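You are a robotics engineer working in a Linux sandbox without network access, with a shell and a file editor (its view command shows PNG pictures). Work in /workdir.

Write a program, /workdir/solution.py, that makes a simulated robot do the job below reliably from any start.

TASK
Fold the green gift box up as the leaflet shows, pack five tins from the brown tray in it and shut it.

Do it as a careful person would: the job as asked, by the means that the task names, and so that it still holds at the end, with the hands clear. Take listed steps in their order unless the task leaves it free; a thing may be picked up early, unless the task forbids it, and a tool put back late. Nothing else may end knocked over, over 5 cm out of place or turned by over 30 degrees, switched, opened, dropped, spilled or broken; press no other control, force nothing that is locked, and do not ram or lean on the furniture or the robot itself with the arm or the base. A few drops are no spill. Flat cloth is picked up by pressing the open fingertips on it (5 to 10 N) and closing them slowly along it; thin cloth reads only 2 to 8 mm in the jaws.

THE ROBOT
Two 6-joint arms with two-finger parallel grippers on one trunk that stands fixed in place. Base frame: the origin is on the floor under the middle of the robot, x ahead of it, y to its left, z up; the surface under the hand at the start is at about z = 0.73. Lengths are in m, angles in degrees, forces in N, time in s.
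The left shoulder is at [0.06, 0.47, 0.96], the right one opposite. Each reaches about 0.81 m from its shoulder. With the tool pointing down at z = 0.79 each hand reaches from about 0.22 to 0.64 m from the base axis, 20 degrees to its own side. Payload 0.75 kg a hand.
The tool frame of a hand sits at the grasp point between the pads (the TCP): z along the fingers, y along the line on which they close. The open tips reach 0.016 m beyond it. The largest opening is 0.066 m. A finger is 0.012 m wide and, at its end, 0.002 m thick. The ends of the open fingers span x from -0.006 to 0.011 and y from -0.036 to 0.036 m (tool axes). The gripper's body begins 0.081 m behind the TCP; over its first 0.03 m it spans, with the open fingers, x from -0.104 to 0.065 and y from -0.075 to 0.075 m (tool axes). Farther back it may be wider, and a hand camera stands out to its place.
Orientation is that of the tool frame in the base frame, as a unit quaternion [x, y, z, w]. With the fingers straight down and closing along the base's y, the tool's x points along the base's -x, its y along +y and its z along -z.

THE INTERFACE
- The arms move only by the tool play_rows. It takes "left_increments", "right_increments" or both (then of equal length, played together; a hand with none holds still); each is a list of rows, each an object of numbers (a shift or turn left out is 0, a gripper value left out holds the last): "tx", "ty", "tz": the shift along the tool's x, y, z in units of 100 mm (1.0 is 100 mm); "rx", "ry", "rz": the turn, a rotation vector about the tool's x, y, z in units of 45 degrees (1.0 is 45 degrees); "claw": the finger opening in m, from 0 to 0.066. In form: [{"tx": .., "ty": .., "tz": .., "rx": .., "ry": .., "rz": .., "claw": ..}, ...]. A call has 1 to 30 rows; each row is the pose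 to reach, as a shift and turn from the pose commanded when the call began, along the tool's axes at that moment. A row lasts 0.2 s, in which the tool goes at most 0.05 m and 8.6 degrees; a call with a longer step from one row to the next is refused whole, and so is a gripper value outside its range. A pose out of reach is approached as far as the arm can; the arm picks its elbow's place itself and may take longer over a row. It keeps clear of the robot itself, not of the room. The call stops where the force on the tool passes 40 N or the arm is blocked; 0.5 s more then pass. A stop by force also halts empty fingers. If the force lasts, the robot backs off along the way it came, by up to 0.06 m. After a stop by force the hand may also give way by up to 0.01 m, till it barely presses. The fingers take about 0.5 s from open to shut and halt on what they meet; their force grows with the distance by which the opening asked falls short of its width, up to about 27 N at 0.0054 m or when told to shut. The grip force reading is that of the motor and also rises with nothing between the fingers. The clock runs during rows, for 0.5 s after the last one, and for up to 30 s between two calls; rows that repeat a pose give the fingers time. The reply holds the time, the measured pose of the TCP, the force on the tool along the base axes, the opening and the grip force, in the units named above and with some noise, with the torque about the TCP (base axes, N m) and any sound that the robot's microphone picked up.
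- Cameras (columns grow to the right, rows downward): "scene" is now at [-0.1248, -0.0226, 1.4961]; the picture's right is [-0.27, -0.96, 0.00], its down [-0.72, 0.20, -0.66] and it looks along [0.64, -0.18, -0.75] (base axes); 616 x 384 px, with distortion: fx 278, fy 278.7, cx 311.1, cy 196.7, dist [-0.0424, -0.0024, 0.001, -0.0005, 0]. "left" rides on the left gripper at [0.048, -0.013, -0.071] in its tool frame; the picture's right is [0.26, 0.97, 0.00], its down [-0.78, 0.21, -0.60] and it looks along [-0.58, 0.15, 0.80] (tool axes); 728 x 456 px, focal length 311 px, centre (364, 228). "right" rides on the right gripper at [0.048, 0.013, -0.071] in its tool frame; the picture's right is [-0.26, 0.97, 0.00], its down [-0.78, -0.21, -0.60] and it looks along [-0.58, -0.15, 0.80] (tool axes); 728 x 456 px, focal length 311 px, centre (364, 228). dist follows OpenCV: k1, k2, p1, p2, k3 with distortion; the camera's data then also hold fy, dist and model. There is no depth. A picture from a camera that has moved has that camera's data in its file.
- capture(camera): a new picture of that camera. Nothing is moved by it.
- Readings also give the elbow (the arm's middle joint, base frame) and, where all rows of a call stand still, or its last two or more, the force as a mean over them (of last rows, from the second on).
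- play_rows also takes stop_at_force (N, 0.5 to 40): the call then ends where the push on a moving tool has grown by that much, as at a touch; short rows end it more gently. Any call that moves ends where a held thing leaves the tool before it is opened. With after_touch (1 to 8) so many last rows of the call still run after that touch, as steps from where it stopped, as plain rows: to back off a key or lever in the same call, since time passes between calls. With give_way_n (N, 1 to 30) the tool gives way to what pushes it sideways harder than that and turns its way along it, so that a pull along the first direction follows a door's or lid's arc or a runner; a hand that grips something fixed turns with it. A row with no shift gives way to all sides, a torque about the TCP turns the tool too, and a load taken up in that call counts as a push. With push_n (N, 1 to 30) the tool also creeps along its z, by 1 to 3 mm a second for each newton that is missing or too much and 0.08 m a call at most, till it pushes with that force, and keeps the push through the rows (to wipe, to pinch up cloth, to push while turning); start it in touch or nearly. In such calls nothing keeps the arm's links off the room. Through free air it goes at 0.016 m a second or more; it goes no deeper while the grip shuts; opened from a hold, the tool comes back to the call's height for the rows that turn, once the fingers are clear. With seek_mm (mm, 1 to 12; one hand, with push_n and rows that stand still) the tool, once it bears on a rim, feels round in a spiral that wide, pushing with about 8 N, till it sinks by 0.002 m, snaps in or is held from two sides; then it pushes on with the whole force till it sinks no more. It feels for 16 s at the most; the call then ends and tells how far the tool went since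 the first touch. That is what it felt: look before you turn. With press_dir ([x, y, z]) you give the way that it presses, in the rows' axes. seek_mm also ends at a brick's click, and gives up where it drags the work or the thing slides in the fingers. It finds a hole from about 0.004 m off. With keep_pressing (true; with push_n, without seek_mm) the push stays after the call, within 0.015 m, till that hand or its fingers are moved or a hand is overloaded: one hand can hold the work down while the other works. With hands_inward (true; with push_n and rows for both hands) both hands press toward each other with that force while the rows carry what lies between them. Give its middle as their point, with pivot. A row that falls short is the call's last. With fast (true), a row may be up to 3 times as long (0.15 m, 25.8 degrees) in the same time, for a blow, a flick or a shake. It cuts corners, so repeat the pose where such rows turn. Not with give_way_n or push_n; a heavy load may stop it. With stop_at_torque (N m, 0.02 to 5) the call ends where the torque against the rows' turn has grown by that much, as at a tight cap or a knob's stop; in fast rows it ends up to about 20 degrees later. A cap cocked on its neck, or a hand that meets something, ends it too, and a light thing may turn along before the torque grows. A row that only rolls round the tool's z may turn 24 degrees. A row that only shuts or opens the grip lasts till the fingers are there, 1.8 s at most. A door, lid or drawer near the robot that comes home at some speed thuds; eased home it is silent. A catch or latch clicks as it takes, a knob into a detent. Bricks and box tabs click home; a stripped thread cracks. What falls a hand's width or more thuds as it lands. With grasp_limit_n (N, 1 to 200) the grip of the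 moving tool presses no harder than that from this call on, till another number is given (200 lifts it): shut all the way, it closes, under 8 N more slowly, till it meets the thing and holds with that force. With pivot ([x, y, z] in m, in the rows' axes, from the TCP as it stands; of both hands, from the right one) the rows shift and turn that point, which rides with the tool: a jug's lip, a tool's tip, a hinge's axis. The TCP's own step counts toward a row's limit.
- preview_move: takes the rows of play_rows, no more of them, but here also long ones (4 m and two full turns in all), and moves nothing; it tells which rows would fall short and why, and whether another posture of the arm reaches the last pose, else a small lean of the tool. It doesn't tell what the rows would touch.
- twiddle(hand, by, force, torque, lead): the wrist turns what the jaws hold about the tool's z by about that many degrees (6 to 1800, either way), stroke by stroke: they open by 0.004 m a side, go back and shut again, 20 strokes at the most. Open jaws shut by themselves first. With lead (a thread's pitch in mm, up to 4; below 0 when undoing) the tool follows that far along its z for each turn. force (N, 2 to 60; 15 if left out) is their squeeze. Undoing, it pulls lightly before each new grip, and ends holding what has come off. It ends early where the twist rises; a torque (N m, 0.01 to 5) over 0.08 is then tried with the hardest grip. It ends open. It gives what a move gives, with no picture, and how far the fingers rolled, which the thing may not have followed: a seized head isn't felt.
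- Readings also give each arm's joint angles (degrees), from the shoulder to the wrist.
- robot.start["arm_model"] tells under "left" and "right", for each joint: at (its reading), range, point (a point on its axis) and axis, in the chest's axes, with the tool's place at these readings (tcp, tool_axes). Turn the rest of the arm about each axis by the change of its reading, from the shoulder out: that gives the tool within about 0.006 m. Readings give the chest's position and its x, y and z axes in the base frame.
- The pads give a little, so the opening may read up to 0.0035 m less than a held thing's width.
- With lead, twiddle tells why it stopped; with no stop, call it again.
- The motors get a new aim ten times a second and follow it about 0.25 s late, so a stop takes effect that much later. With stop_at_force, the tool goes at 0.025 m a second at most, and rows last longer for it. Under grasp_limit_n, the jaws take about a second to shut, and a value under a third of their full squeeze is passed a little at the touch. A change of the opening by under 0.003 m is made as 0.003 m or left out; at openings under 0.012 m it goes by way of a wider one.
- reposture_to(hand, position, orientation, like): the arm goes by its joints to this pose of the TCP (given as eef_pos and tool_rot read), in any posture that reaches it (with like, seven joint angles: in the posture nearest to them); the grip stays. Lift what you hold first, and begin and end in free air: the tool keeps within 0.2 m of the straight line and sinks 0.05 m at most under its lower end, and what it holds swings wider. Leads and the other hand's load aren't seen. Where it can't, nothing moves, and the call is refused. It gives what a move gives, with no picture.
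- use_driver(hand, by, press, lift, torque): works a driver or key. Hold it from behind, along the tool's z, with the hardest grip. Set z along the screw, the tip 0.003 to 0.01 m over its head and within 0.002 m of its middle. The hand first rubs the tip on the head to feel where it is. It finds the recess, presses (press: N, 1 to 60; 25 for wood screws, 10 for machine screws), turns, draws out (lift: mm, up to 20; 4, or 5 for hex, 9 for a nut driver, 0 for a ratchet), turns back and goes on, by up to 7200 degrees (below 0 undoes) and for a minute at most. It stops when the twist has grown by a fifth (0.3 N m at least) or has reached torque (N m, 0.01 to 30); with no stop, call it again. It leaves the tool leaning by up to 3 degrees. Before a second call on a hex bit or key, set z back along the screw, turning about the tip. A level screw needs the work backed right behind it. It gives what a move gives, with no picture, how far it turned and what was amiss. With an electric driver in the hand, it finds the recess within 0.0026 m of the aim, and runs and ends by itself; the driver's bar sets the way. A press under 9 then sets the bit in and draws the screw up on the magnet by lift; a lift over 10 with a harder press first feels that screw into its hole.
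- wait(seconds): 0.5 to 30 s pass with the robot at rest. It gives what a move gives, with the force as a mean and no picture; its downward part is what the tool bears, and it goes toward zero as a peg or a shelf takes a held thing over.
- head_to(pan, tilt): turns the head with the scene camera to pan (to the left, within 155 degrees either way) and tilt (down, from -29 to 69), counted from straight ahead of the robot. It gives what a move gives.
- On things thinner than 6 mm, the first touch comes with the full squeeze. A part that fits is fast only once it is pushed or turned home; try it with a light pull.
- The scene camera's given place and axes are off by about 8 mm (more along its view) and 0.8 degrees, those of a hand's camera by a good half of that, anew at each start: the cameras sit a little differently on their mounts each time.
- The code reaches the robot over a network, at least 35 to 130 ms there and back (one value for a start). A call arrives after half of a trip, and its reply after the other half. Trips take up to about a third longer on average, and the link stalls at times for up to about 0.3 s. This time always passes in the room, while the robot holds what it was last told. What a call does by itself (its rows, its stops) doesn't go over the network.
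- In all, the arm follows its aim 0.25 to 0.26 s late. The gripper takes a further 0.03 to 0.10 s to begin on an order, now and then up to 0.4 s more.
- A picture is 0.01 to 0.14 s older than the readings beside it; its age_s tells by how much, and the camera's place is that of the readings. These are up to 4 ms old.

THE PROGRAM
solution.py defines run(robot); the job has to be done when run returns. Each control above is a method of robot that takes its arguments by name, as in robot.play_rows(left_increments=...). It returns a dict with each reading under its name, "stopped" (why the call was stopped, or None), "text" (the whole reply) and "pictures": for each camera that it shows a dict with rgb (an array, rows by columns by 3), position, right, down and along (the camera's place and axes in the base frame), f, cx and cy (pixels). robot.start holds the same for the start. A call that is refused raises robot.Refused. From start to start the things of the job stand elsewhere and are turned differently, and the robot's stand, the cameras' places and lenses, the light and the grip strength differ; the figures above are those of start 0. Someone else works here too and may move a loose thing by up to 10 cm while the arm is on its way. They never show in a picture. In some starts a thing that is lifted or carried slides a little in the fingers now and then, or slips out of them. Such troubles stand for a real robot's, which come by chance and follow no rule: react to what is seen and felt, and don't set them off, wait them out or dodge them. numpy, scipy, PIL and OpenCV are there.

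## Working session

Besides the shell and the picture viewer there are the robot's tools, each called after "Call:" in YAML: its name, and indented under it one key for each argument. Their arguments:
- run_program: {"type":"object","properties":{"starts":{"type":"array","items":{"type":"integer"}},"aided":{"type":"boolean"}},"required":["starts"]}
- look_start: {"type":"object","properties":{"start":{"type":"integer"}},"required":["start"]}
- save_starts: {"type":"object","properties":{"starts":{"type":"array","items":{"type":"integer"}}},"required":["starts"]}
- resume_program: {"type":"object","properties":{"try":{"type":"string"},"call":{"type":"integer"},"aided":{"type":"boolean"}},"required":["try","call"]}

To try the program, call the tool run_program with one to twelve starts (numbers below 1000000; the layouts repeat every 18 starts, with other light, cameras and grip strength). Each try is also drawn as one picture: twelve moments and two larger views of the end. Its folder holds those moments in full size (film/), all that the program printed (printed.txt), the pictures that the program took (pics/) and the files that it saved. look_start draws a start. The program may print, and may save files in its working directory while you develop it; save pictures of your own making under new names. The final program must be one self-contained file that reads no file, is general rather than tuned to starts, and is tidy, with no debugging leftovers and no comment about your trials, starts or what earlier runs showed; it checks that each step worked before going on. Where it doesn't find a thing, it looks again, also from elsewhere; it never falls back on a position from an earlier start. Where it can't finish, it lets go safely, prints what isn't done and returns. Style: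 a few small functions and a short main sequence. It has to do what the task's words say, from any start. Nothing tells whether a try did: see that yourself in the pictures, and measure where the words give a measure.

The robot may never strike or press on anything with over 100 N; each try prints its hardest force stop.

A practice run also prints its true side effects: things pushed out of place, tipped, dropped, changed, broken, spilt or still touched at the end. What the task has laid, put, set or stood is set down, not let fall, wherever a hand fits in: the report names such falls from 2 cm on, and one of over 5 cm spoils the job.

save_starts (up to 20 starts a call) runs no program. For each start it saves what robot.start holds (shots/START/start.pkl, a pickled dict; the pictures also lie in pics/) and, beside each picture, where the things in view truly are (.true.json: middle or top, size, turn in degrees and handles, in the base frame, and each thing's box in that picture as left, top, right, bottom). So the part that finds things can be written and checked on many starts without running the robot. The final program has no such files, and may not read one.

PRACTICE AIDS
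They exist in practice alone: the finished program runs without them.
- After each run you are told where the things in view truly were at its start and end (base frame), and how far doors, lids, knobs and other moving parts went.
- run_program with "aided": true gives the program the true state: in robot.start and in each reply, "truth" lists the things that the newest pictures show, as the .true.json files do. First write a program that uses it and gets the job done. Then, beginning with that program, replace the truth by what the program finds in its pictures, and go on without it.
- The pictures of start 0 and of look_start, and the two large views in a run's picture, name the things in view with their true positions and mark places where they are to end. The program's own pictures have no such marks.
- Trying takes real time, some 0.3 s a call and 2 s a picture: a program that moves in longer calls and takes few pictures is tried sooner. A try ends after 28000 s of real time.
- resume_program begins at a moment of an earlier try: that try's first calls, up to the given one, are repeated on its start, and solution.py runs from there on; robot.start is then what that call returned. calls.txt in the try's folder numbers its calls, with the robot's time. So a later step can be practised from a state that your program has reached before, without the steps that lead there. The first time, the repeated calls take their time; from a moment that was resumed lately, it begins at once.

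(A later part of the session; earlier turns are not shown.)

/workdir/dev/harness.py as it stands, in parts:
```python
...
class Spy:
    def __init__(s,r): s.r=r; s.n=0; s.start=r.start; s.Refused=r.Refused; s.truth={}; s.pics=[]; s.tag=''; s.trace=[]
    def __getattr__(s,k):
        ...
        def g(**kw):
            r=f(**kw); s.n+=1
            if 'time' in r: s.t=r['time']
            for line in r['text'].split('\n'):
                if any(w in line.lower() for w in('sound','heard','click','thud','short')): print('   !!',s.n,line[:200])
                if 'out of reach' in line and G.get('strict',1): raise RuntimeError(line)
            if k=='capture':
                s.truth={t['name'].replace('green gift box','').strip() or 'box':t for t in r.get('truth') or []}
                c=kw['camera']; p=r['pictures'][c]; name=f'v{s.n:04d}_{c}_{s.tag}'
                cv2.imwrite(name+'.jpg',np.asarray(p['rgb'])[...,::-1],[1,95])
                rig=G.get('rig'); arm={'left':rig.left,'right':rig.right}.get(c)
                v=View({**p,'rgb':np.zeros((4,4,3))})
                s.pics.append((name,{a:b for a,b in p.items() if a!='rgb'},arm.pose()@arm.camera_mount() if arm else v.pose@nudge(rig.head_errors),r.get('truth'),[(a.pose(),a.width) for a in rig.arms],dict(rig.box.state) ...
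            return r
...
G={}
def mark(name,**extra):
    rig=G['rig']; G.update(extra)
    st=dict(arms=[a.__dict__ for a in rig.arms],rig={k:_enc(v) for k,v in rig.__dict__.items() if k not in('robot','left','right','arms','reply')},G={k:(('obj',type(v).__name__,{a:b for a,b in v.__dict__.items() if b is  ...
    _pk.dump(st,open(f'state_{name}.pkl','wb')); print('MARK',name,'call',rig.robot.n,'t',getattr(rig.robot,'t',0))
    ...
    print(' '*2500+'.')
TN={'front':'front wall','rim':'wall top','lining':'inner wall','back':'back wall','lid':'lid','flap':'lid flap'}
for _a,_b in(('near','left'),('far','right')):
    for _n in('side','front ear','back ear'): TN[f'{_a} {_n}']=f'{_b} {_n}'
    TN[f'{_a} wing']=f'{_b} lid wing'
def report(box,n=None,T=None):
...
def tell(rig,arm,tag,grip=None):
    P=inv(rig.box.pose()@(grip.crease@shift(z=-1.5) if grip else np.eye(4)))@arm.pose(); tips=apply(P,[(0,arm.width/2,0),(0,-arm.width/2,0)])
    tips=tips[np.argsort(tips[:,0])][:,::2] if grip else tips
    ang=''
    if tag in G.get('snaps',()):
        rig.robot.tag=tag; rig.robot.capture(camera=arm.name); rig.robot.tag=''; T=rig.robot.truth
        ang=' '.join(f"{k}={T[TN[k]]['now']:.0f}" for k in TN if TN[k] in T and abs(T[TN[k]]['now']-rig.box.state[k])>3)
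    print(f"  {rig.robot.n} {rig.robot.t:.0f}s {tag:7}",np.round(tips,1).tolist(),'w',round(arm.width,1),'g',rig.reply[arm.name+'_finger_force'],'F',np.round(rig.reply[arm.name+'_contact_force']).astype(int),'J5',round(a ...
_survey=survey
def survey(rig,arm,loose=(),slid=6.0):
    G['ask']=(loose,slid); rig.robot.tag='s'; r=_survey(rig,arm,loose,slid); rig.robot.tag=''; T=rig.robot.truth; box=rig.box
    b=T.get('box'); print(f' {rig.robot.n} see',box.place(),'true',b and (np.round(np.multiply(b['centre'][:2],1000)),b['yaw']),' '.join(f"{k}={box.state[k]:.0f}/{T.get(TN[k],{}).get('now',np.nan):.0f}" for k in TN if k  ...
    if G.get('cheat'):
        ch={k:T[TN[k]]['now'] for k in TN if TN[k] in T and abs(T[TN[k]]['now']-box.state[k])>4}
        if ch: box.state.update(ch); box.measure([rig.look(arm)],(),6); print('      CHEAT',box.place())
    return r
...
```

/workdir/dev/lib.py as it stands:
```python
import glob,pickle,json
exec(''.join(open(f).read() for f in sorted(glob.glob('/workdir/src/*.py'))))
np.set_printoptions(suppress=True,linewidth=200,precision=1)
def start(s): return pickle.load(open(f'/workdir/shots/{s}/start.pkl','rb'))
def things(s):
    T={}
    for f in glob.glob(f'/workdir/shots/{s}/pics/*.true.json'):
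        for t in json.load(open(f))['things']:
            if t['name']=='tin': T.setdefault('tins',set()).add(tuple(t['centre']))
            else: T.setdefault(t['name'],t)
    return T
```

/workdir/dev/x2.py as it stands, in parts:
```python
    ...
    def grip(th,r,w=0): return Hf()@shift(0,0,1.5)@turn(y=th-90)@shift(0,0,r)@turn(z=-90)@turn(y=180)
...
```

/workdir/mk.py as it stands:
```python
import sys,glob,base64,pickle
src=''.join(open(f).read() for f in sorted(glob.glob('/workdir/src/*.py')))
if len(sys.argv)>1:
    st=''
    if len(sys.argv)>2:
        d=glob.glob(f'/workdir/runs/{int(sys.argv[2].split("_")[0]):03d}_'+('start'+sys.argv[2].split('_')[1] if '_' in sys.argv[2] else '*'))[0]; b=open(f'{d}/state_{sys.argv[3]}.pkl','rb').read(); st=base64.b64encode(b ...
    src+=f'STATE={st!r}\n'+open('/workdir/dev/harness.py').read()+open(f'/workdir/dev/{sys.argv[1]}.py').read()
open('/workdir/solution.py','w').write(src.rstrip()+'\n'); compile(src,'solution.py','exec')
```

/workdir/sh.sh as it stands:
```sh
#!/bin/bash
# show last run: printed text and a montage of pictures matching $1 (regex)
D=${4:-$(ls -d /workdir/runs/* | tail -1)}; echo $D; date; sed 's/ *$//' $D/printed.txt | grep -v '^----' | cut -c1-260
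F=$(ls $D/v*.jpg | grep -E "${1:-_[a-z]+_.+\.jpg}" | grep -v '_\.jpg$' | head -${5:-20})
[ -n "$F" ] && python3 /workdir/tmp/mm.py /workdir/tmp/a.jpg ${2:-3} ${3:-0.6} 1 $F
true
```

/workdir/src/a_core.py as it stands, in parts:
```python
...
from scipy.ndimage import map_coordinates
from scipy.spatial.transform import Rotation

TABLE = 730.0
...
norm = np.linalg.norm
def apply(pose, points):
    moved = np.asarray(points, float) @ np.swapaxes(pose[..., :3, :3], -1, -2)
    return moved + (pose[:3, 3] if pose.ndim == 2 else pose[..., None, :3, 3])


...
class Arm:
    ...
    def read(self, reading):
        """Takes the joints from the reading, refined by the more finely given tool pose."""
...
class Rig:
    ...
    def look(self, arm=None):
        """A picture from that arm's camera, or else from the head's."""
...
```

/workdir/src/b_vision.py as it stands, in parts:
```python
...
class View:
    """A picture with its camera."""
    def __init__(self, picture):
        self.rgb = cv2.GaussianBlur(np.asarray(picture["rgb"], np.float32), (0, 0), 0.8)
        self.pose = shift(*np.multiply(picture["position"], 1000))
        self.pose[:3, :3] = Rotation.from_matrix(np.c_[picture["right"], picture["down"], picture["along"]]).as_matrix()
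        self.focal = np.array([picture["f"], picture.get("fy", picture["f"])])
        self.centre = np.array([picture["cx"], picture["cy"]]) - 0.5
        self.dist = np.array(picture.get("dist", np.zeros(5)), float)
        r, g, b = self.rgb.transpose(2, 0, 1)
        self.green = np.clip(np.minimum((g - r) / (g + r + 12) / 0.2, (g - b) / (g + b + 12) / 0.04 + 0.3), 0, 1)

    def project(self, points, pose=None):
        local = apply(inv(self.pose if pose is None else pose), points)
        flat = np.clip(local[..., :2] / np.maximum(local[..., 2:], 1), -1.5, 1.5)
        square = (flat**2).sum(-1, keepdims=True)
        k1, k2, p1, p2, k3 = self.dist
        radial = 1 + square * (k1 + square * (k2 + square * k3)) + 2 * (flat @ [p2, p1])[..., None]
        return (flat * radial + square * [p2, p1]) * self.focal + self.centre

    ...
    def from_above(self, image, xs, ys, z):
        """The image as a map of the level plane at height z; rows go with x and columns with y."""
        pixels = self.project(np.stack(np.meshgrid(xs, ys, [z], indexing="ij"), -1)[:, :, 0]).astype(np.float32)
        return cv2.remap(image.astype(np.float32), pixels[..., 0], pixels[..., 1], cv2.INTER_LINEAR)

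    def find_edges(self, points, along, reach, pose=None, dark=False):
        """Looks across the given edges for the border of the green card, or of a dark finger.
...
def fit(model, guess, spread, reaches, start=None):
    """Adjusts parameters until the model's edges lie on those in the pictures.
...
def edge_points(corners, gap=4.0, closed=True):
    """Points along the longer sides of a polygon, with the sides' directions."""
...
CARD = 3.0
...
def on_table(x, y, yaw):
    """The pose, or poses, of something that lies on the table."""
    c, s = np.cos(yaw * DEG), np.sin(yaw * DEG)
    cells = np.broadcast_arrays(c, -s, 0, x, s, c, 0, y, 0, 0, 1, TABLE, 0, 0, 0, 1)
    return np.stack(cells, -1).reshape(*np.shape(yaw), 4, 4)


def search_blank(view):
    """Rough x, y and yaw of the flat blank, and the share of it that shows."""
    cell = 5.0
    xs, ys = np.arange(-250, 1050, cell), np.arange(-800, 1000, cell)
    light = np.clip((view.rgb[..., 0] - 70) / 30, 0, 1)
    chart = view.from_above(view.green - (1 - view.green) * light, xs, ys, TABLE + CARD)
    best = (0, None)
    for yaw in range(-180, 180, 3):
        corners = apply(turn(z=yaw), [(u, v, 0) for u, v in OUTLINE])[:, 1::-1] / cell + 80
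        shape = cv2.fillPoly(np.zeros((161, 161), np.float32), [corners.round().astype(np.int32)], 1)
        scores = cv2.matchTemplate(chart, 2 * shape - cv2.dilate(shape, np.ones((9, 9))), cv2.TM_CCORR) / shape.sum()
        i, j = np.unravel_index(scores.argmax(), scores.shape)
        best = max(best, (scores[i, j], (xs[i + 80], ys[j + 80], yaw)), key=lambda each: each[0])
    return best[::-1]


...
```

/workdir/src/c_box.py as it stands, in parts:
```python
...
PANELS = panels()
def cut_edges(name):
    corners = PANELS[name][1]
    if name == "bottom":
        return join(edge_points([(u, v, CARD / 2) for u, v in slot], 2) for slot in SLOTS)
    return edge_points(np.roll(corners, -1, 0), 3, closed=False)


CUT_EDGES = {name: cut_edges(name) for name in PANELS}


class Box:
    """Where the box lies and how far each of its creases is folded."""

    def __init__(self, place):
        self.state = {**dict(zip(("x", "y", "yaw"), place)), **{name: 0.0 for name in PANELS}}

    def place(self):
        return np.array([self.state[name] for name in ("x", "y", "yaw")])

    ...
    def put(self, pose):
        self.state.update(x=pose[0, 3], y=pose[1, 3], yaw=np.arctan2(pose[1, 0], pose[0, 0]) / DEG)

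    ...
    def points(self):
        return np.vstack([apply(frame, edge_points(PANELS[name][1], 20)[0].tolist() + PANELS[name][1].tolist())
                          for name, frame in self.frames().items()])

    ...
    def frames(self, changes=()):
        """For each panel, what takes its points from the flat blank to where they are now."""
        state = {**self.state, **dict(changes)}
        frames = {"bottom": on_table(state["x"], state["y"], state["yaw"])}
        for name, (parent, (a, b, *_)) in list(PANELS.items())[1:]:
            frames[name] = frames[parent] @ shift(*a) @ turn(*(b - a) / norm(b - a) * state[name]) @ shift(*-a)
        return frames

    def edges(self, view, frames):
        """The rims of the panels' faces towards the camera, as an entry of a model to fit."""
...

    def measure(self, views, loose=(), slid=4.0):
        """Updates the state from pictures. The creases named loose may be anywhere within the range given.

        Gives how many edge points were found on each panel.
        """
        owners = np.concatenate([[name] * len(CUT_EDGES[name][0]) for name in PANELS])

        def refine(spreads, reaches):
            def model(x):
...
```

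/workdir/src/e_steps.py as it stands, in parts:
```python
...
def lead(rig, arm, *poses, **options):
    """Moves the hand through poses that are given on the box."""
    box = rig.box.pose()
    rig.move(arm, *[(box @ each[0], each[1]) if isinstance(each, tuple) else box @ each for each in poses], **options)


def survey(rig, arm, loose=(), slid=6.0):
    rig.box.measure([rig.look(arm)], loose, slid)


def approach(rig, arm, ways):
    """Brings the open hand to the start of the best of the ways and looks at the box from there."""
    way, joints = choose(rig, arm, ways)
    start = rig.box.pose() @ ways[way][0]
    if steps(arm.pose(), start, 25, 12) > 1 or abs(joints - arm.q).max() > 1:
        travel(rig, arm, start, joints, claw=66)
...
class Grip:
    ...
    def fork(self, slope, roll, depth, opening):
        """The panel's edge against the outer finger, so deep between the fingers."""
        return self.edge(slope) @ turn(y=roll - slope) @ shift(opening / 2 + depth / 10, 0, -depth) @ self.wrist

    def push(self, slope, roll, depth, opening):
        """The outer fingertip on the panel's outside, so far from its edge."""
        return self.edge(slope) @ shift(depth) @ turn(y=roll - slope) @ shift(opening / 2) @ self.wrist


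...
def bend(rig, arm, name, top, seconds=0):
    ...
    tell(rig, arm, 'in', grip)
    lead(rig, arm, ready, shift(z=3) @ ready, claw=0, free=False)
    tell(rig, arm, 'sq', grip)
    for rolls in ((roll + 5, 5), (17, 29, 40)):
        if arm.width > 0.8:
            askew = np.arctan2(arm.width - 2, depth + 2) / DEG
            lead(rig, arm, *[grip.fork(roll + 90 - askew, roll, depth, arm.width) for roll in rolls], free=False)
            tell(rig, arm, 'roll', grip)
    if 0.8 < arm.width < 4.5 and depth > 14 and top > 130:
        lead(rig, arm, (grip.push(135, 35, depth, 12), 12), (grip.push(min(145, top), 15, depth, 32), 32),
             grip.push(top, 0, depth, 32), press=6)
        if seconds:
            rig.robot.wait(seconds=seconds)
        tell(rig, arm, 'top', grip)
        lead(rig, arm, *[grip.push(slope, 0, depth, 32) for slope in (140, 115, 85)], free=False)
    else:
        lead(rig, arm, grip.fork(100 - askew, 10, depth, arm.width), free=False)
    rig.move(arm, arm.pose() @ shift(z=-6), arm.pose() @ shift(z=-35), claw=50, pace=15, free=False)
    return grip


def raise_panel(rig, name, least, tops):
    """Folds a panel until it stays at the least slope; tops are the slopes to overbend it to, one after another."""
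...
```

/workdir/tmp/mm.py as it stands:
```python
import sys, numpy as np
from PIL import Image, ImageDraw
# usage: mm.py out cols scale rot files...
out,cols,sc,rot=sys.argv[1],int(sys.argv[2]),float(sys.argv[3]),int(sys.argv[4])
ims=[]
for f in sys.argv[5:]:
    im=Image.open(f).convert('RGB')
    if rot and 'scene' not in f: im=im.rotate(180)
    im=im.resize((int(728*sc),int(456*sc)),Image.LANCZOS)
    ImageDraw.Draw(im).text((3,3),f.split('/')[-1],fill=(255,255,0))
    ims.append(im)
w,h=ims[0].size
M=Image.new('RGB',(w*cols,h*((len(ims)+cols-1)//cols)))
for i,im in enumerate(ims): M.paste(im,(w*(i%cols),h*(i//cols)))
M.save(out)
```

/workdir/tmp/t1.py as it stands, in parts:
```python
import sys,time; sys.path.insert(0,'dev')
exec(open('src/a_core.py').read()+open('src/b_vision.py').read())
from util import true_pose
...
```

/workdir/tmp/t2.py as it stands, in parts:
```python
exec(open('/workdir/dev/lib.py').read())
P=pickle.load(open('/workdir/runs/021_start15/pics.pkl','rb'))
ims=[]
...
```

```bash
cd /workdir && ./sh.sh 'rolled|top' 4 0.45
```

```text
/workdir/runs/025_start15
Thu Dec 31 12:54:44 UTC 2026
 choose left 2  room 7.0 [-0. 63. 62.]
 67 see [388.1 155.4  -3.3] true (array([392., 157.]), -4.0)
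  73 116s sq      [[-49.3, 0.8], [14.0, 2.9]] w 63.4 g 12.2 F [16 -6 17] J5 60
  75 118s rolled  [[-27.4, 31.1], [16.3, 3.5]] w 51.7 g 0.1 F [ 1 -1 21] J5 21 far side=11
 78 see [375.1 155.4  -2.4] true (array([379., 157.]), -3.0) far side=12/11
 choose left 20  room 8.0 [148. -49. -89.]
 80 see [371.3 103.1  -3.9] true (array([379., 157.]), -3.0)
  84 133s in      [[-51.6, 3.1], [-7.4, 9.1]] w 44.6 g 0.1 F [ 2 -1  2] J5 -58
  85 134s sq      [[-40.1, 18.5], [-25.9, 20.6]] w 14.4 g 31.2 F [ 2 -2  2] J5 -59
  86 136s roll    [[-33.6, 33.6], [-23.4, 32.8]] w 10.2 g 30.9 F [11 -5 -1] J5 -42
  87 138s roll    [[2.7, 41.2], [4.4, 39.8]] w 2.2 g 30.9 F [ 2 -1  5] J5 -16
 91 see [396.9  95.3  -3.4] true (array([405., 152.]), -4.0) far side=8/63
      CHEAT [398.9  95.5  -4.6]
SLIDE [398.9  95.5  -4.6] -> [370. 128.  27.]
 choose left 32 (0, 20, 0, -20) room 18.0 [ 20.  47. -60.]
 94 see [406.9 103.7 -10.4] true (array([405., 152.]), -4.0)
 99 see [387.1 168.3  17.4] true (array([374., 164.]), -1.0)
 choose left 2  room 11.0 [-0. 59. 43.]
 101 see [385.8 155.2  10.6] true (array([374., 164.]), -1.0)
  105 166s in      [[-19.6, 26.1], [-0.7, 30.5]] w 19.4 g 0.2 F [15 -8 -5] J5 71
  106 167s sq      [[-10.5, 32.4], [-8.6, 32.8]] w 1.9 g 31.3 F [ 0  1 -4] J5 72
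  107 169s roll    [[3.9, 34.0], [5.7, 33.9]] w 1.9 g 31.1 F [10 -8 -5] J5 48
  108 170s roll    [[20.0, 28.0], [21.5, 26.8]] w 1.9 g 31.1 F [ 1 -1  3] J5 34
  110 173s top     [[33.4, 9.0], [65.6, 9.1]] w 32.2 g 0.5 F [-8  5  3] J5 46
 114 see [374.  137.3  13.9] true (array([353., 134.]), 13.0) far side=95/61
      CHEAT [364.1 135.    8.7]
 choose left 2  room 8.0 [-0. 60. 46.]
 117 see [349.2 131.2  13.8] true (array([353., 134.]), 13.0)
  119 182s in      [[-24.9, 25.5], [-4.5, 30.2]] w 21.0 g 0.1 F [-1  1  4] J5 65
  120 183s sq      [[-12.2, 32.6], [-10.4, 33.0]] w 1.9 g 30.5 F [13 -7 -5] J5 66
  121 184s roll    [[2.3, 34.3], [4.2, 34.1]] w 1.9 g 30.7 F [ 9 -7 -5] J5 45
  122 186s roll    [[18.8, 27.3], [20.2, 26.1]] w 1.9 g 30.4 F [ 1 -2  3] J5 39
  124 188s top     [[31.5, 10.7], [63.7, 11.1]] w 32.2 g 0.0 F [-7  5  3] J5 45 far side=69
 128 see [361.3  78.5  16. ] true (array([311., 122.]), 15.0) far side=62/63
 choose left 8  room 12.0 [-9. 48. 42.]
 130 see [331.9  80.    7.5] true (array([311., 122.]), 15.0)
  133 199s in      [[-24.3, 27.0], [-4.7, 31.5]] w 20.2 g 0.2 F [10 -7 -6] J5 59
  134 200s sq      [[-14.0, 33.3], [-14.0, 33.3]] w 0.0 g 23.0 F [ 3 -3 -5] J5 59
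 138 see [332.1  79.    9. ] true (array([269., 119.]), 13.0) far side=60/63
 choose left 8  room 10.0 [-11.  48.  48.]
  142 209s in      [[-24.7, 27.8], [-4.9, 32.4]] w 20.3 g 0.1 F [ 6 -4 -5] J5 59
  143 210s sq      [[-14.4, 30.3], [-14.4, 30.3]] w 0.0 g 22.0 F [ 3 -4 -6] J5 59
 147 see [332.2  78.6  11.2] true (array([266., 119.]), 13.0) far side=60/63
 choose left 8  room 10.0 [-10.  47.  45.]
  150 218s in      [[-25.7, 27.5], [-5.4, 32.1]] w 20.8 g 0.0 F [11 -8 -6] J5 56
  151 219s sq      [[-15.5, 32.1], [-15.5, 32.1]] w 0.0 g 24.4 F [12 -7 -6] J5 56
 155 see [331.9  79.7  14.2] true (array([263., 118.]), 13.0) far side=60/63
 choose left 2  room 10.0 [-0. 60. 32.]
 157 see [331.8  80.   17.5] true (array([263., 118.]), 13.0)
  161 229s in      [[-25.1, 26.2], [-4.5, 30.9]] w 21.1 g 0.1 F [ 2 -2 -4] J5 65
  162 230s sq      [[-13.9, 28.7], [-13.9, 28.7]] w 0.0 g 23.0 F [ 6 -4 -7] J5 65
 166 see [330.9  82.6  19.6] true (array([255., 116.]), 12.0) far side=60/64
 choose left 2  room 13.0 [-0. 59. 26.]
  170 240s in      [[-25.5, 26.3], [-4.8, 31.0]] w 21.2 g 0.1 F [ 2 -2  4] J5 63
  171 241s sq      [[-12.7, 30.4], [-12.7, 30.4]] w 0.0 g 23.7 F [ 4 -4 -6] J5 64
 175 see [331.2  81.8  18.2] true (array([254., 116.]), 12.0) far side=60/64
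 choose left 2  room 13.0 [-0. 59. 28.]
  178 249s in      [[-26.1, 26.0], [-5.7, 30.7]] w 20.9 g 0.1 F [-6  6  0] J5 64
  179 250s sq      [[-15.8, 29.8], [-15.8, 29.8]] w 0.0 g 23.9 F [ 4 -3 -7] J5 65
 183 see [330.9  82.6  21.2] true (array([254., 116.]), 12.0) far side=60/64
EXC run:1024 > experiment:1071 > raise_panel:942 <run_path>.Failed: the far side does not come up
                                                                                                                                                                                                                                                                    
```

```bash
cd /workdir && ./sh.sh 'v00(75|78|80|91|94|99)|v01(01|10|14|17|24|28)' 4 0.5 >/dev/null
```

```text
(no output)
```

View /workdir/tmp/a.jpg

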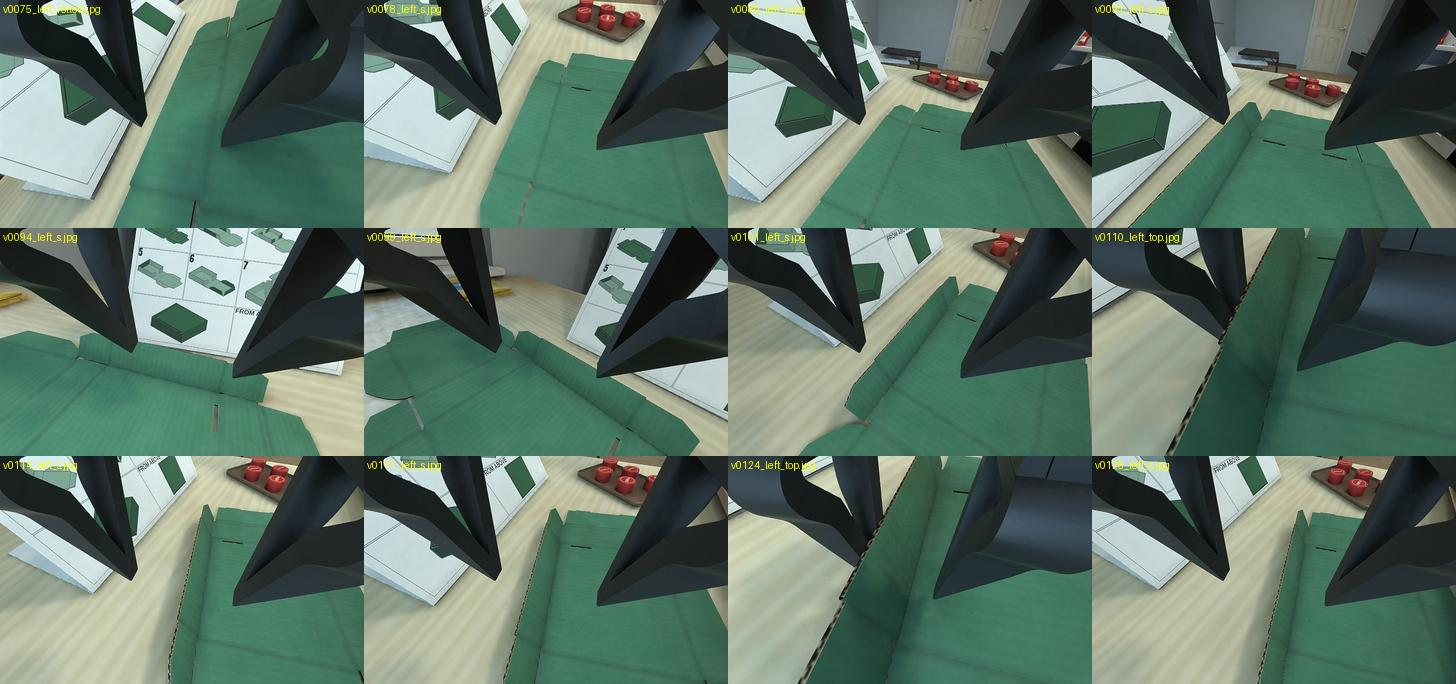

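```bash
cd /workdir && cat >> dev/lib.py <<'E'
TN={'front':'front wall','rim':'wall top','lining':'inner wall','back':'back wall','lid':'lid','flap':'lid flap'}
for _a,_b in(('near','left'),('far','right')):
    for _n in('side','front ear','back ear'): TN[f'{_a} {_n}']=f'{_b} {_n}'
    TN[f'{_a} wing']=f'{_b} lid wing'
def pics(run):
    d=glob.glob(f'/workdir/runs/{run}*')[0]; out={}
    for name,cam,pose,truth,arms,state,ask in pickle.load(open(d+'/pics.pkl','rb')):
        T={t['name'].replace('green gift box','').strip() or 'box':t for t in truth or []}
        def load(name=name,cam=cam,pose=pose):
            v=View({**cam,'rgb':cv2.imread(f'{d}/{name}.jpg')[...,::-1]}); v.pose=pose; return v
        out[int(name[1:5])]=dict(name=name,load=load,T=T,truth=truth,arms=arms,state=state,ask=ask)
    return out
def mkbox(state,T=None,off=(-4,-2,0)):
    b=Box((0,0,0)); b.state.update(state)
    if T:
        if 'box' in T: b.state.update(x=T['box']['centre'][0]*1000+off[0],y=T['box']['centre'][1]*1000+off[1],yaw=T['box']['yaw']+off[2])
        b.state.update({k:T[TN[k]]['now'] for k in TN if TN[k] in T})
    return b
def overlay(view,*boxes,text=''):
    im=np.ascontiguousarray(view.rgb.astype(np.uint8)[...,::-1])
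    for b,c in zip(boxes,((0,0,255),(255,255,0),(255,0,255))):
        for n,f in b.frames().items():
            cv2.polylines(im,[(view.project(apply(f,edge_points(PANELS[n][1],4)[0]))*16).astype(np.int32)],True,c,1,cv2.LINE_AA,4)
    if im.shape[1]>700: im=np.ascontiguousarray(im[::-1,::-1])
    im=cv2.resize(im,(728,456)); cv2.putText(im,text,(5,18),0,0.6,(0,255,255),2); return im
def montage(ims,cols=3,sc=0.66):
    ims=[cv2.resize(i,None,fx=sc,fy=sc,interpolation=cv2.INTER_AREA) for i in ims]; ims+=[ims[0]*0]*(-len(ims)%cols)
    cv2.imwrite('/workdir/tmp/a.jpg',np.vstack([np.hstack(ims[i:i+cols]) for i in range(0,len(ims),cols)]))
E
cat > tmp/t4.py <<'E'
exec(open('/workdir/dev/lib.py').read())
P=pics('025')
montage([overlay(P[n]['load'](),mkbox(P[n]['state'],P[n]['T']),text=str(n)) for n in (78,80,91,94,99,117)])
E
python3 tmp/t4.py
```

```text
(no output)
```

View /workdir/tmp/a.jpg

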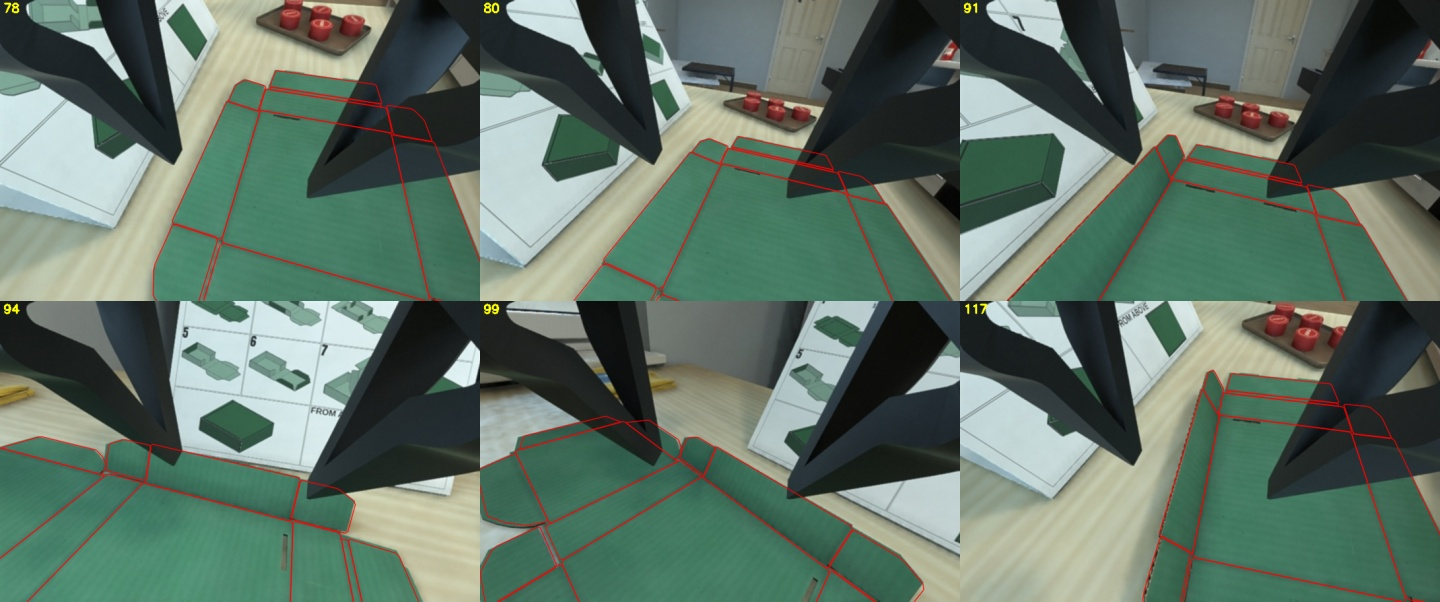

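```bash
cd /workdir && python3 - <<'E'
s=open('src/c_box.py').read()
a=s.index('    def measure(')
s=s[:a]+'''    def silhouette(self, view, frames):
        """The box as the view would show it, at half size."""
        pixels = view.project(np.vstack([apply(frames[name], RIMS[name]) for name in PANELS]))
        mask = np.zeros(view.card.shape, np.uint8)
        for rim in np.split(np.rint(pixels * 8).astype(np.int32), np.cumsum([len(rim) for rim in RIMS.values()])[:-1]):
            cv2.fillPoly(mask, [rim], 1, shift=4)
        return mask

    def mismatch(self, view):
        """By how many pixels, on the whole, the box's outline misses that in the view."""
        mask = self.silhouette(view, self.frames())
        inner, outer, around = cv2.erode(mask, None), cv2.dilate(mask, None), cv2.dilate(mask, np.ones((13, 13)))
        wrong = (inner & (view.card < -0.5)).sum() + ((around - outer) & (view.card > 0.5)).sum()
        return 2 * (wrong + 20) / (((outer - mask) & (view.card < -0.5)).sum() + 1)

    def measure(self, views, loose=(), slid=10.0):
        """Updates the state from pictures. The creases named loose may be anywhere within the range given."""
        def overlap(changes):
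            frames = self.frames(changes)
            return sum(np.vdot(self.silhouette(view, frames).astype(np.float32), view.card) for view in views)

        def support(changes):
            frames = self.frames(changes)
            return sum(view.find_edges(points, along(), 1.5)[0].sum()
                       for view, _, points, along, _ in (self.edges(view, frames) for view in views))

        def align(size):
            simplex = self.place() + np.vstack([np.zeros(3), np.diag([1, 1, 0.4])]) * size
            best = minimize(lambda place: -overlap(zip(PLACE, place)), self.place(), method="Nelder-Mead",
                            options={"initial_simplex": simplex, "xatol": size / 20, "fatol": np.inf})
            self.state.update(zip(PLACE, best.x))

        def scan(score, step):
            for name, (low, high) in dict(loose).items():
                self.state[name] = max(np.arange(low, high + 1, step),
                                       key=lambda angle: score({name: angle}) - abs(angle - self.state[name]) / 20)

        def refine(spreads):
            def model(x):
                frames = self.frames(zip(spreads, x))
                return [self.edges(view, frames) for view in views]

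            x, _ = fit(model, [self.state[name] for name in spreads], list(spreads.values()), (6, 4, 3))
            self.state.update(zip(spreads, x))

        for size in (2 * slid, slid, 5):
            align(size)
            scan(overlap, 5)
        refine(dict.fromkeys(PLACE, 1.5))
        scan(lambda changes: support(changes) + overlap(changes) / 20, 2)
        refine({name: 1.5 for name in self.state if self.state[name] or name in loose})


'''
s=s.replace('''CUT_EDGES = {name: cut_edges(name) for name in PANELS}
''','''CUT_EDGES = {name: cut_edges(name) for name in PANELS}
RIMS = {name: np.vstack([np.linspace(a, b, 1 + int(norm(b - a) / 20), endpoint=False)
                         for a, b in zip(corners, np.roll(corners, -1, 0))]) for name, (_, corners) in PANELS.items()}
PLACE = ("x", "y", "yaw")
''')
s=s.replace('''dict(zip(("x", "y", "yaw"), place))''','dict(zip(PLACE, place))').replace('''for name in ("x", "y", "yaw")])''','for name in PLACE])')
s=s.replace('''        return np.vstack([apply(frame, edge_points(PANELS[name][1], 20)[0].tolist() + PANELS[name][1].tolist())
                          for name, frame in self.frames().items()])''','''        return np.vstack([apply(frame, RIMS[name]) for name, frame in self.frames().items()])''')
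open('src/c_box.py','w').write(s)
s=open('src/b_vision.py').read()
s=s.replace('''/ 0.04 + 0.3), 0, 1)
''','''/ 0.04 + 0.3), 0, 1)
        # For or against card at each pixel; what is dark may be a hand that hides it.
        self.vote = self.green - (1 - self.green) * np.clip((r - 70) / 30, 0, 1)
        self.card = self.vote[::2, ::2].copy()
''')
s=s.replace('''    light = np.clip((view.rgb[..., 0] - 70) / 30, 0, 1)
    chart = view.from_above(view.green - (1 - view.green) * light, xs, ys, TABLE + CARD)''','''    chart = view.from_above(view.vote, xs, ys, TABLE + CARD)''')
open('src/b_vision.py','w').write(s)
s=open('src/a_core.py').read()
s=s.replace('from scipy.spatial','from scipy.optimize import minimize\nfrom scipy.spatial')
open('src/a_core.py','w').write(s)
E
cat > tmp/t5.py <<'E'
exec(open('/workdir/dev/lib.py').read())
import time
rng=np.random.default_rng(0)
P=pics('025')
for n,p in P.items():
    if not p['ask']: continue
    v=p['load'](); t=mkbox(p['state'],p['T']); print(n,round(t.mismatch(v),2),end=' ')
    for k in range(3):
        b=mkbox(t.state); d=rng.normal(size=3)*[25,25,8]; b.put(on_table(*(b.place()+d))); b.state['far side']=rng.uniform(0,100)
        t0=time.time(); b.measure([v],{'far side':(0,116)}); print(b.place()-t.place(),round(b.state['far side']-t.state['far side']),round(b.mismatch(v),1),end=' | ')
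    print(round(time.time()-t0,1))
E
python3 tmp/t5.py
```

```text
67 0.46 [0.  0.4 0.7] 0 0.3 | [ 9.4 -0.9  0. ] 65 5.1 | [0.  0.4 0.7] 0 0.3 | 0.7
78 0.34 [0.  0.9 0.6] 2 0.3 | [0.  0.9 0.6] 2 0.3 | [15.  -1.8  0.5] 55 5.1 | 0.8
80 0.29 [11.6 -1.8 -8.4] 77 8.1 | [-0.6  1.4  0.6] 2 0.3 | [-0.7  1.2  0.6] 2 0.3 | 0.7
91 0.33 [-5.6 -4.3  0.8] -14 0.4 | [-2.7 -2.8  0.9] -6 0.4 | [-0.6 -1.4  0.7] -2 0.3 | 0.7
94 2.53 [55.3  3.  13.8] -50 14.5 | [ 4.2 -0.6  1.6] 10 2.8 | [20.5 -6.4  0.9] 31 5.1 | 0.7
99 1.85 [1.  0.1 1.2] 0 0.7 | [ 3.3 -0.2  1.7] 8 0.9 | [1.5 0.  1.4] 3 0.7 | 0.7
101 0.72 [-0.  -0.1  1.1] 0 0.1 | [-4.  32.5  1.9] -7 8.1 | [-0.  -0.1  1.1] 0 0.1 | 0.7
114 0.67 [ 2.3 -0.3  0.7] 3 0.4 | [19.6  4.1  0.7] 25 2.9 | [25.4  5.3  1. ] 34 4.4 | 0.7
117 0.52 [-14.9  -6.1   0.7] -34 4.8 | [-0.1 -1.2  0.9] -1 0.4 | [ 2.  -0.4  0.7] 2 0.4 | 0.7
128 0.58 [-21.8  -7.7   0.6] -47 2.7 | [-21.8  -7.7   0.6] -47 2.7 | [-9.8 -4.5  0.7] -16 0.8 | 0.8
130 0.52 [-17.3  -8.1   0.8] -37 5.2 | [ 0.7 -1.   0.8] 0 0.5 | [-15.3  -7.7   0.8] -31 4.2 | 0.7
138 1.15 [17.1  1.7  0.6] 22 4.7 | [17.5  2.   0.4] 22 4.8 | [-23.3 -30.7   0.6] -53 6.3 | 0.7
147 0.5 [-17.8 -57.9   0.3] -63 5.5 | [-13.1 -43.3   0.3] -35 3.8 | [18.4  0.6 -0.1] 24 4.4 | 0.7
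155 0.5 [-7.4 -5.6  0.4] -12 1.4 | [-21.3 -10.1   0.4] -37 2.8 | [-16.6  -8.3   0.4] -27 2.3 | 0.7
157 0.47 [21.9  0.6 -0.3] 28 1.4 | [21.9  0.6 -0.3] 28 1.4 | [-19.5 -30.4   0.4] -49 3.4 | 0.7
166 0.59 [-13.8  -7.8   0.9] -24 1.9 | [-18.7 -29.2   1. ] -45 2.8 | [21.4  1.   0.5] 27 1.4 | 0.7
175 0.61 [21.4  2.7  1.2] 27 1.2 | [ 1.2 -1.4  0.8] 1 0.5 | [21.3  1.1  1.2] 27 1.3 | 0.7
183 0.78 [-16.7 -54.9   1. ] -59 4.4 | [23.1  0.5  0.9] 26 1.4 | [20.2 -0.2  1.1] 25 1.5 | 0.7
```

```bash
cd /workdir && python3 - <<'E'
s=open('src/c_box.py').read()
a=s.index('        def align(size):'); b=s.index('        def scan(')
s=s[:a]+'''        def align(size):
            names = [*PLACE, *loose]
            start = np.array([self.state[name] for name in names])
            simplex = start + np.vstack([0 * start, np.diag([1, 1, 0.4] + [1.2] * len(loose))]) * size
            best = minimize(lambda x: -overlap(zip(names, x)), start, method="Nelder-Mead",
                            options={"initial_simplex": simplex, "xatol": abs(size) / 30, "fatol": np.inf})
            self.state.update(zip(names, best.x))

'''+s[b:]
s=s.replace('''        for size in (2 * slid, slid, 5):
            align(size)
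            scan(overlap, 5)
''','''        for size in (2 * slid, -2 * slid):
            align(size)
            scan(overlap, 4)
        align(6)
''')
open('src/c_box.py','w').write(s)
E
python3 tmp/t5.py
```

```text
67 0.46 [-0.   0.4  0.7] 1 0.3 | [-0.   0.4  0.7] 1 0.3 | [-0.   0.4  0.7] 1 0.3 | 0.8
78 0.34 [0.1 0.7 0.6] 1 0.3 | [0.1 0.7 0.6] 1 0.3 | [0.1 0.7 0.6] 1 0.3 | 0.8
80 0.29 [-0.6  1.1  0.6] 1 0.3 | [-0.6  1.1  0.6] 1 0.3 | [-0.6  1.   0.6] 1 0.3 | 0.7
91 0.33 [-0.8 -1.7  0.7] -2 0.3 | [-0.3 -1.2  0.7] -1 0.3 | [-0.1 -1.   0.6] 0 0.3 | 0.7
94 2.53 [55.1  2.9 13.7] -49 14.2 | [0.3 0.4 0.6] -1 2.6 | [0.3 0.4 0.6] -1 2.6 | 0.8
99 1.85 [1.  0.1 1.2] 0 0.7 | [1.2 0.1 1.3] 1 0.7 | [1.  0.1 1.2] 0 0.7 | 0.9
101 0.72 [-0.1 -0.1  1.1] 0 0.1 | [-3.1 30.6  1.8] -5 8.2 | [-0.1 -0.1  1.1] 0 0.1 | 1.0
114 0.67 [-1.2 -1.5  1. ] -3 0.4 | [ 0.7 -0.7  0.8] 0 0.4 | [ 0.4 -0.8  0.9] 0 0.4 | 0.9
117 0.52 [-8.5 -4.2  0.8] -16 2.1 | [ 0.6 -0.7  0.8] 0 0.4 | [ 0.6 -0.7  0.8] 0 0.4 | 0.9
128 0.58 [-20.8  -7.4   0.5] -42 2.2 | [-14.2  -5.6   0.7] -25 1.2 | [ 1.1 -1.1  0.7] 0 0.3 | 0.9
130 0.52 [ 1.3 -0.5  0.7] 1 0.5 | [ 1.1 -0.7  0.8] 0 0.5 | [-16.9 -18.3   0.8] -47 6.3 | 0.9
138 1.15 [17.2  1.7  0.6] 22 4.7 | [17.2  1.8  0.6] 22 4.7 | [-12.5  -5.4   0.6] -18 2.2 | 0.8
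147 0.5 [-17.8 -57.8   0.3] -63 5.4 | [-0.  -3.3  0.5] -2 0.8 | [ 1.4 -2.5  0.3] 0 1.0 | 0.8
155 0.5 [-9.3 -6.2  0.4] -15 1.6 | [ 0.1 -3.1  0.6] -2 0.7 | [ 1.6 -2.7  0.4] 0 0.7 | 0.9
157 0.47 [21.9  0.7 -0.4] 28 1.4 | [21.9  0.7 -0.4] 28 1.4 | [-20.3 -30.7   0.4] -53 3.6 | 0.8
166 0.59 [-11.8  -7.3   0.9] -20 1.4 | [-10.3  -6.8   0.9] -17 1.2 | [21.5  1.   0.5] 27 1.3 | 0.8
175 0.61 [21.5  1.5  0.5] 28 1.4 | [-12.5 -10.2   0.9] -22 1.4 | [21.4  2.6  1.1] 27 1.2 | 0.8
183 0.78 [ 1.6 -2.1  0.9] 1 0.6 | [20.1 -0.3  1.2] 25 1.5 | [ 1.6 -2.2  0.9] 1 0.6 | 0.8
```

```bash
cd /workdir && python3 - <<'E'
s=open('src/c_box.py').read()
s=s.replace('''            return sum(np.vdot(self.silhouette(view, frames).astype(np.float32), view.card) for view in views)
''','''            return sum(np.vdot(self.silhouette(view, frames).astype(np.float32), view.card)
                       * ((view.pose[2, 3] - TABLE) / 200) ** 2 for view in views)
''')
s=s.replace('support(changes) + overlap(changes) / 20','support(changes) + overlap(changes) / 40')
open('src/c_box.py','w').write(s)
s=open('src/e_steps.py').read()
s=s.replace('''def survey(rig, arm, loose=(), slid=6.0):
    rig.box.measure([rig.look(arm)], loose, slid)
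''','''def survey(rig, arm, loose=(), slid=6.0):
    views = [rig.look(arm), rig.look()]
    for size in (slid, 25, 50):
        rig.box.measure(views, loose, size)
        misses = [rig.box.mismatch(view) for view in views]
        if max(misses) < 2:
            break
    return misses
''')
a=s.index('    if 0.8 < arm.width < 4.5 and depth > 14'); b=s.index('    else:\n        lead(rig, arm, grip.fork(100 - askew')
s=s[:a]+'''    if 0.8 < arm.width < 4.5 and depth > 14 and top > 130:
        lead(rig, arm, *[grip.push(slope, 45, 12, opening) for slope, opening in ((138, 3), (148, 5), (158, 7))],
             press=14, grasp_limit_n=12, pace=5)
        tell(rig, arm, 'over', grip)
        lead(rig, arm, (grip.push(160, 35, 12, 14), 14), (grip.push(top, 0, 12, 28), 28), grip.push(top, 0, 12, 28), press=14)
        if seconds:
            rig.robot.wait(seconds=seconds)
        tell(rig, arm, 'top', grip)
        lead(rig, arm, *[grip.push(slope, 0, 12, 28) for slope in (140, 115, 85)], free=False, grasp_limit_n=200)
'''+s[b:]
open('src/e_steps.py','w').write(s)
s=open('dev/harness.py').read()
s=s.replace("see',box.place(),'true',b and (np.round(np.multiply(b['centre'][:2],1000)),b['yaw']),","see',box.place(),'err',b and box.place()-[b['centre'][0]*1000,b['centre'][1]*1000,b['yaw']],'mis',np.array(r),")
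s=s.replace("r=_survey(rig,arm,loose,slid); rig.robot.tag=''; T=rig.robot.truth;","rig.robot.both={}; r=_survey(rig,arm,loose,slid); rig.robot.tag=''; T=rig.robot.both;")
s=s.replace("                c=kw['camera'];","                s.both.update(s.truth); c=kw['camera'];").replace("s.truth={}; s.pics","s.truth={}; s.both={}; s.pics")
s=s.replace("box.measure([rig.look(arm)],(),6)","_survey(rig,arm)")
open('dev/harness.py','w').write(s)
E
cat > dev/x9.py <<'E'
def experiment(rig):
    G['snaps']=('rolled','over','top')
    for n in ('far side','near side'):
        raise_panel(rig,n,84,[(160,0),(170,0),(170,20)]); mark(n.split()[0])
E
python3 mk.py x9 22 room
```

```text
resume 022_start15 65
```

Call:
resume_program:
  try: "022_start15"
  call: 65
  aided: true

```text
start 15: the program ran to its end; ended at 274 s after 130 calls; force stops 0; side effects: none; picture: runs/026_start15/film.png
truly, at the start (base frame, m): green gift box middle [0.392, 0.157, 0.731], turned -4.0 degrees; tin middle [0.371, -0.242, 0.749], turned 58.0 degrees; green gift box inside top [0.392, 0.159, 0.733], turned -4.0 degrees; tin middle [0.374, -0.171, 0.749], turned 83.0 degrees; tin middle [0.435, -0.209, 0.749], turned 33.0 degrees; tin middle [0.311, -0.203, 0.749], turned 108.0 degrees; tin middle [0.432, -0.281, 0.749], turned 8.0 degrees; brown tray middle [0.388, -0.216, 0.737], turned 58.0 degrees; green gift box front wall middle [0.383, 0.041, 0.731], turned to -0.0 degrees (shut 90.0, open 0.0); green gift box wall top middle [0.381, 0.012, 0.731], turned to -0.0 degrees (shut 90.0, open 0.0); green gift box left front ear middle [0.272, 0.048, 0.731], turned to -0.0 degrees (shut 90.0, open 0.0); green gift box inner wall middle [0.379, -0.015, 0.731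], turned to 0.0 degrees (shut 90.0, open 0.0); green gift box left side middle [0.28, 0.165, 0.731], turned to 0.0 degrees (shut 90.0, open 0.0); green gift box right front ear middle [0.495, 0.032, 0.731], turned to -0.0 degrees (shut 90.0, open 0.0); green gift box right side middle [0.503, 0.149, 0.731], turned to 0.0 degrees (shut 90.0, open 0.0); green gift box back wall middle [0.4, 0.274, 0.731], turned to -0.0 degrees (shut 90.0, open 0.0)
truly, at the end (base frame, m): green gift box middle [0.342, 0.174, 0.731], turned 4.0 degrees; tin middle [0.371, -0.242, 0.749], turned 58.0 degrees; green gift box inside top [0.342, 0.176, 0.733], turned 4.0 degrees; tin middle [0.374, -0.171, 0.749], turned 83.0 degrees; tin middle [0.435, -0.209, 0.749], turned 33.0 degrees; tin middle [0.311, -0.203, 0.749], turned 108.0 degrees; tin middle [0.432, -0.281, 0.749], turned 8.0 degrees; green gift box left front ear middle [0.24, 0.048, 0.732], turned to 0.8 degrees (shut 90.0, open 0.0); green gift box left side middle [0.231, 0.165, 0.732], turned to 1.0 degrees (shut 90.0, open 0.0); green gift box front wall middle [0.351, 0.057, 0.732], turned to 0.1 degrees (shut 90.0, open 0.0); green gift box wall top middle [0.353, 0.029, 0.732], turned to 0.0 degrees (shut 90.0, open 0.0); green gift box inner wall middle [0.355, 0.001, 0.732], turned to 0.1 degrees (shut 90.0, open 0.0); green gift box left back ear middle [0.222, 0.281, 0.732], turned to 1.0 degrees (shut 90.0, open 0.0); green gift box right side middle [0.427, 0.18, 0.757], turned to 94.0 degrees (shut 90.0, open 0.0); green gift box back wall middle [0.333, 0.29, 0.731], turned to -0.0 degrees (shut 90.0, open 0.0); green gift box right front ear middle [0.452, 0.07, 0.758], turned to -34.1 degrees (shut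 90.0, open 0.0)
truly, parts that move: green gift box front wall turns from 90 (shut) to 0 (open) degrees: -0 at the start, -0 to 1 on the way, 0.1 at the end; green gift box wall top turns from 90 (shut) to 0 (open) degrees: -0 at the start, -0 to -0 on the way, 0 at the end; green gift box left front ear turns from 90 (shut) to 0 (open) degrees: -0 at the start, -0 to 0.8 on the way, 0.8 at the end; green gift box inner wall turns from 90 (shut) to 0 (open) degrees: 0 at the start, 0 to 0.1 on the way, 0.1 at the end; green gift box left side turns from 90 (shut) to 0 (open) degrees: 0 at the start, 0 to 1.2 on the way, 1 at the end; green gift box right front ear turns from 90 (shut) to 0 (open) degrees: -0 at the start, -68.5 to -0 on the way, -34.1 at the end; green gift box right side turns from 90 (shut) to 0 (open) degrees: 0 at the start, 0 to 159.5 on the way, 94 at the end; green gift box back wall turns from 90 (shut) to 0 (open) degrees: -0 at the start, -0.6 to 0.7 on the way, -0 at the end
                                                                                                                                                                                                                                                                                                                                                                                                                                                                                                                                                                                                                                                                                                                                                                                                                                                                                                                                                                                                                                                                                                                                                                                                                                                                                                                                                                                                                                  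                                                                                                                                                                                                                                                                                                                                                                                                                                                                                                                                                                                                                                                                                                                                                                                                                                                                                                                                                                                                                                                                                                                                                                .
```

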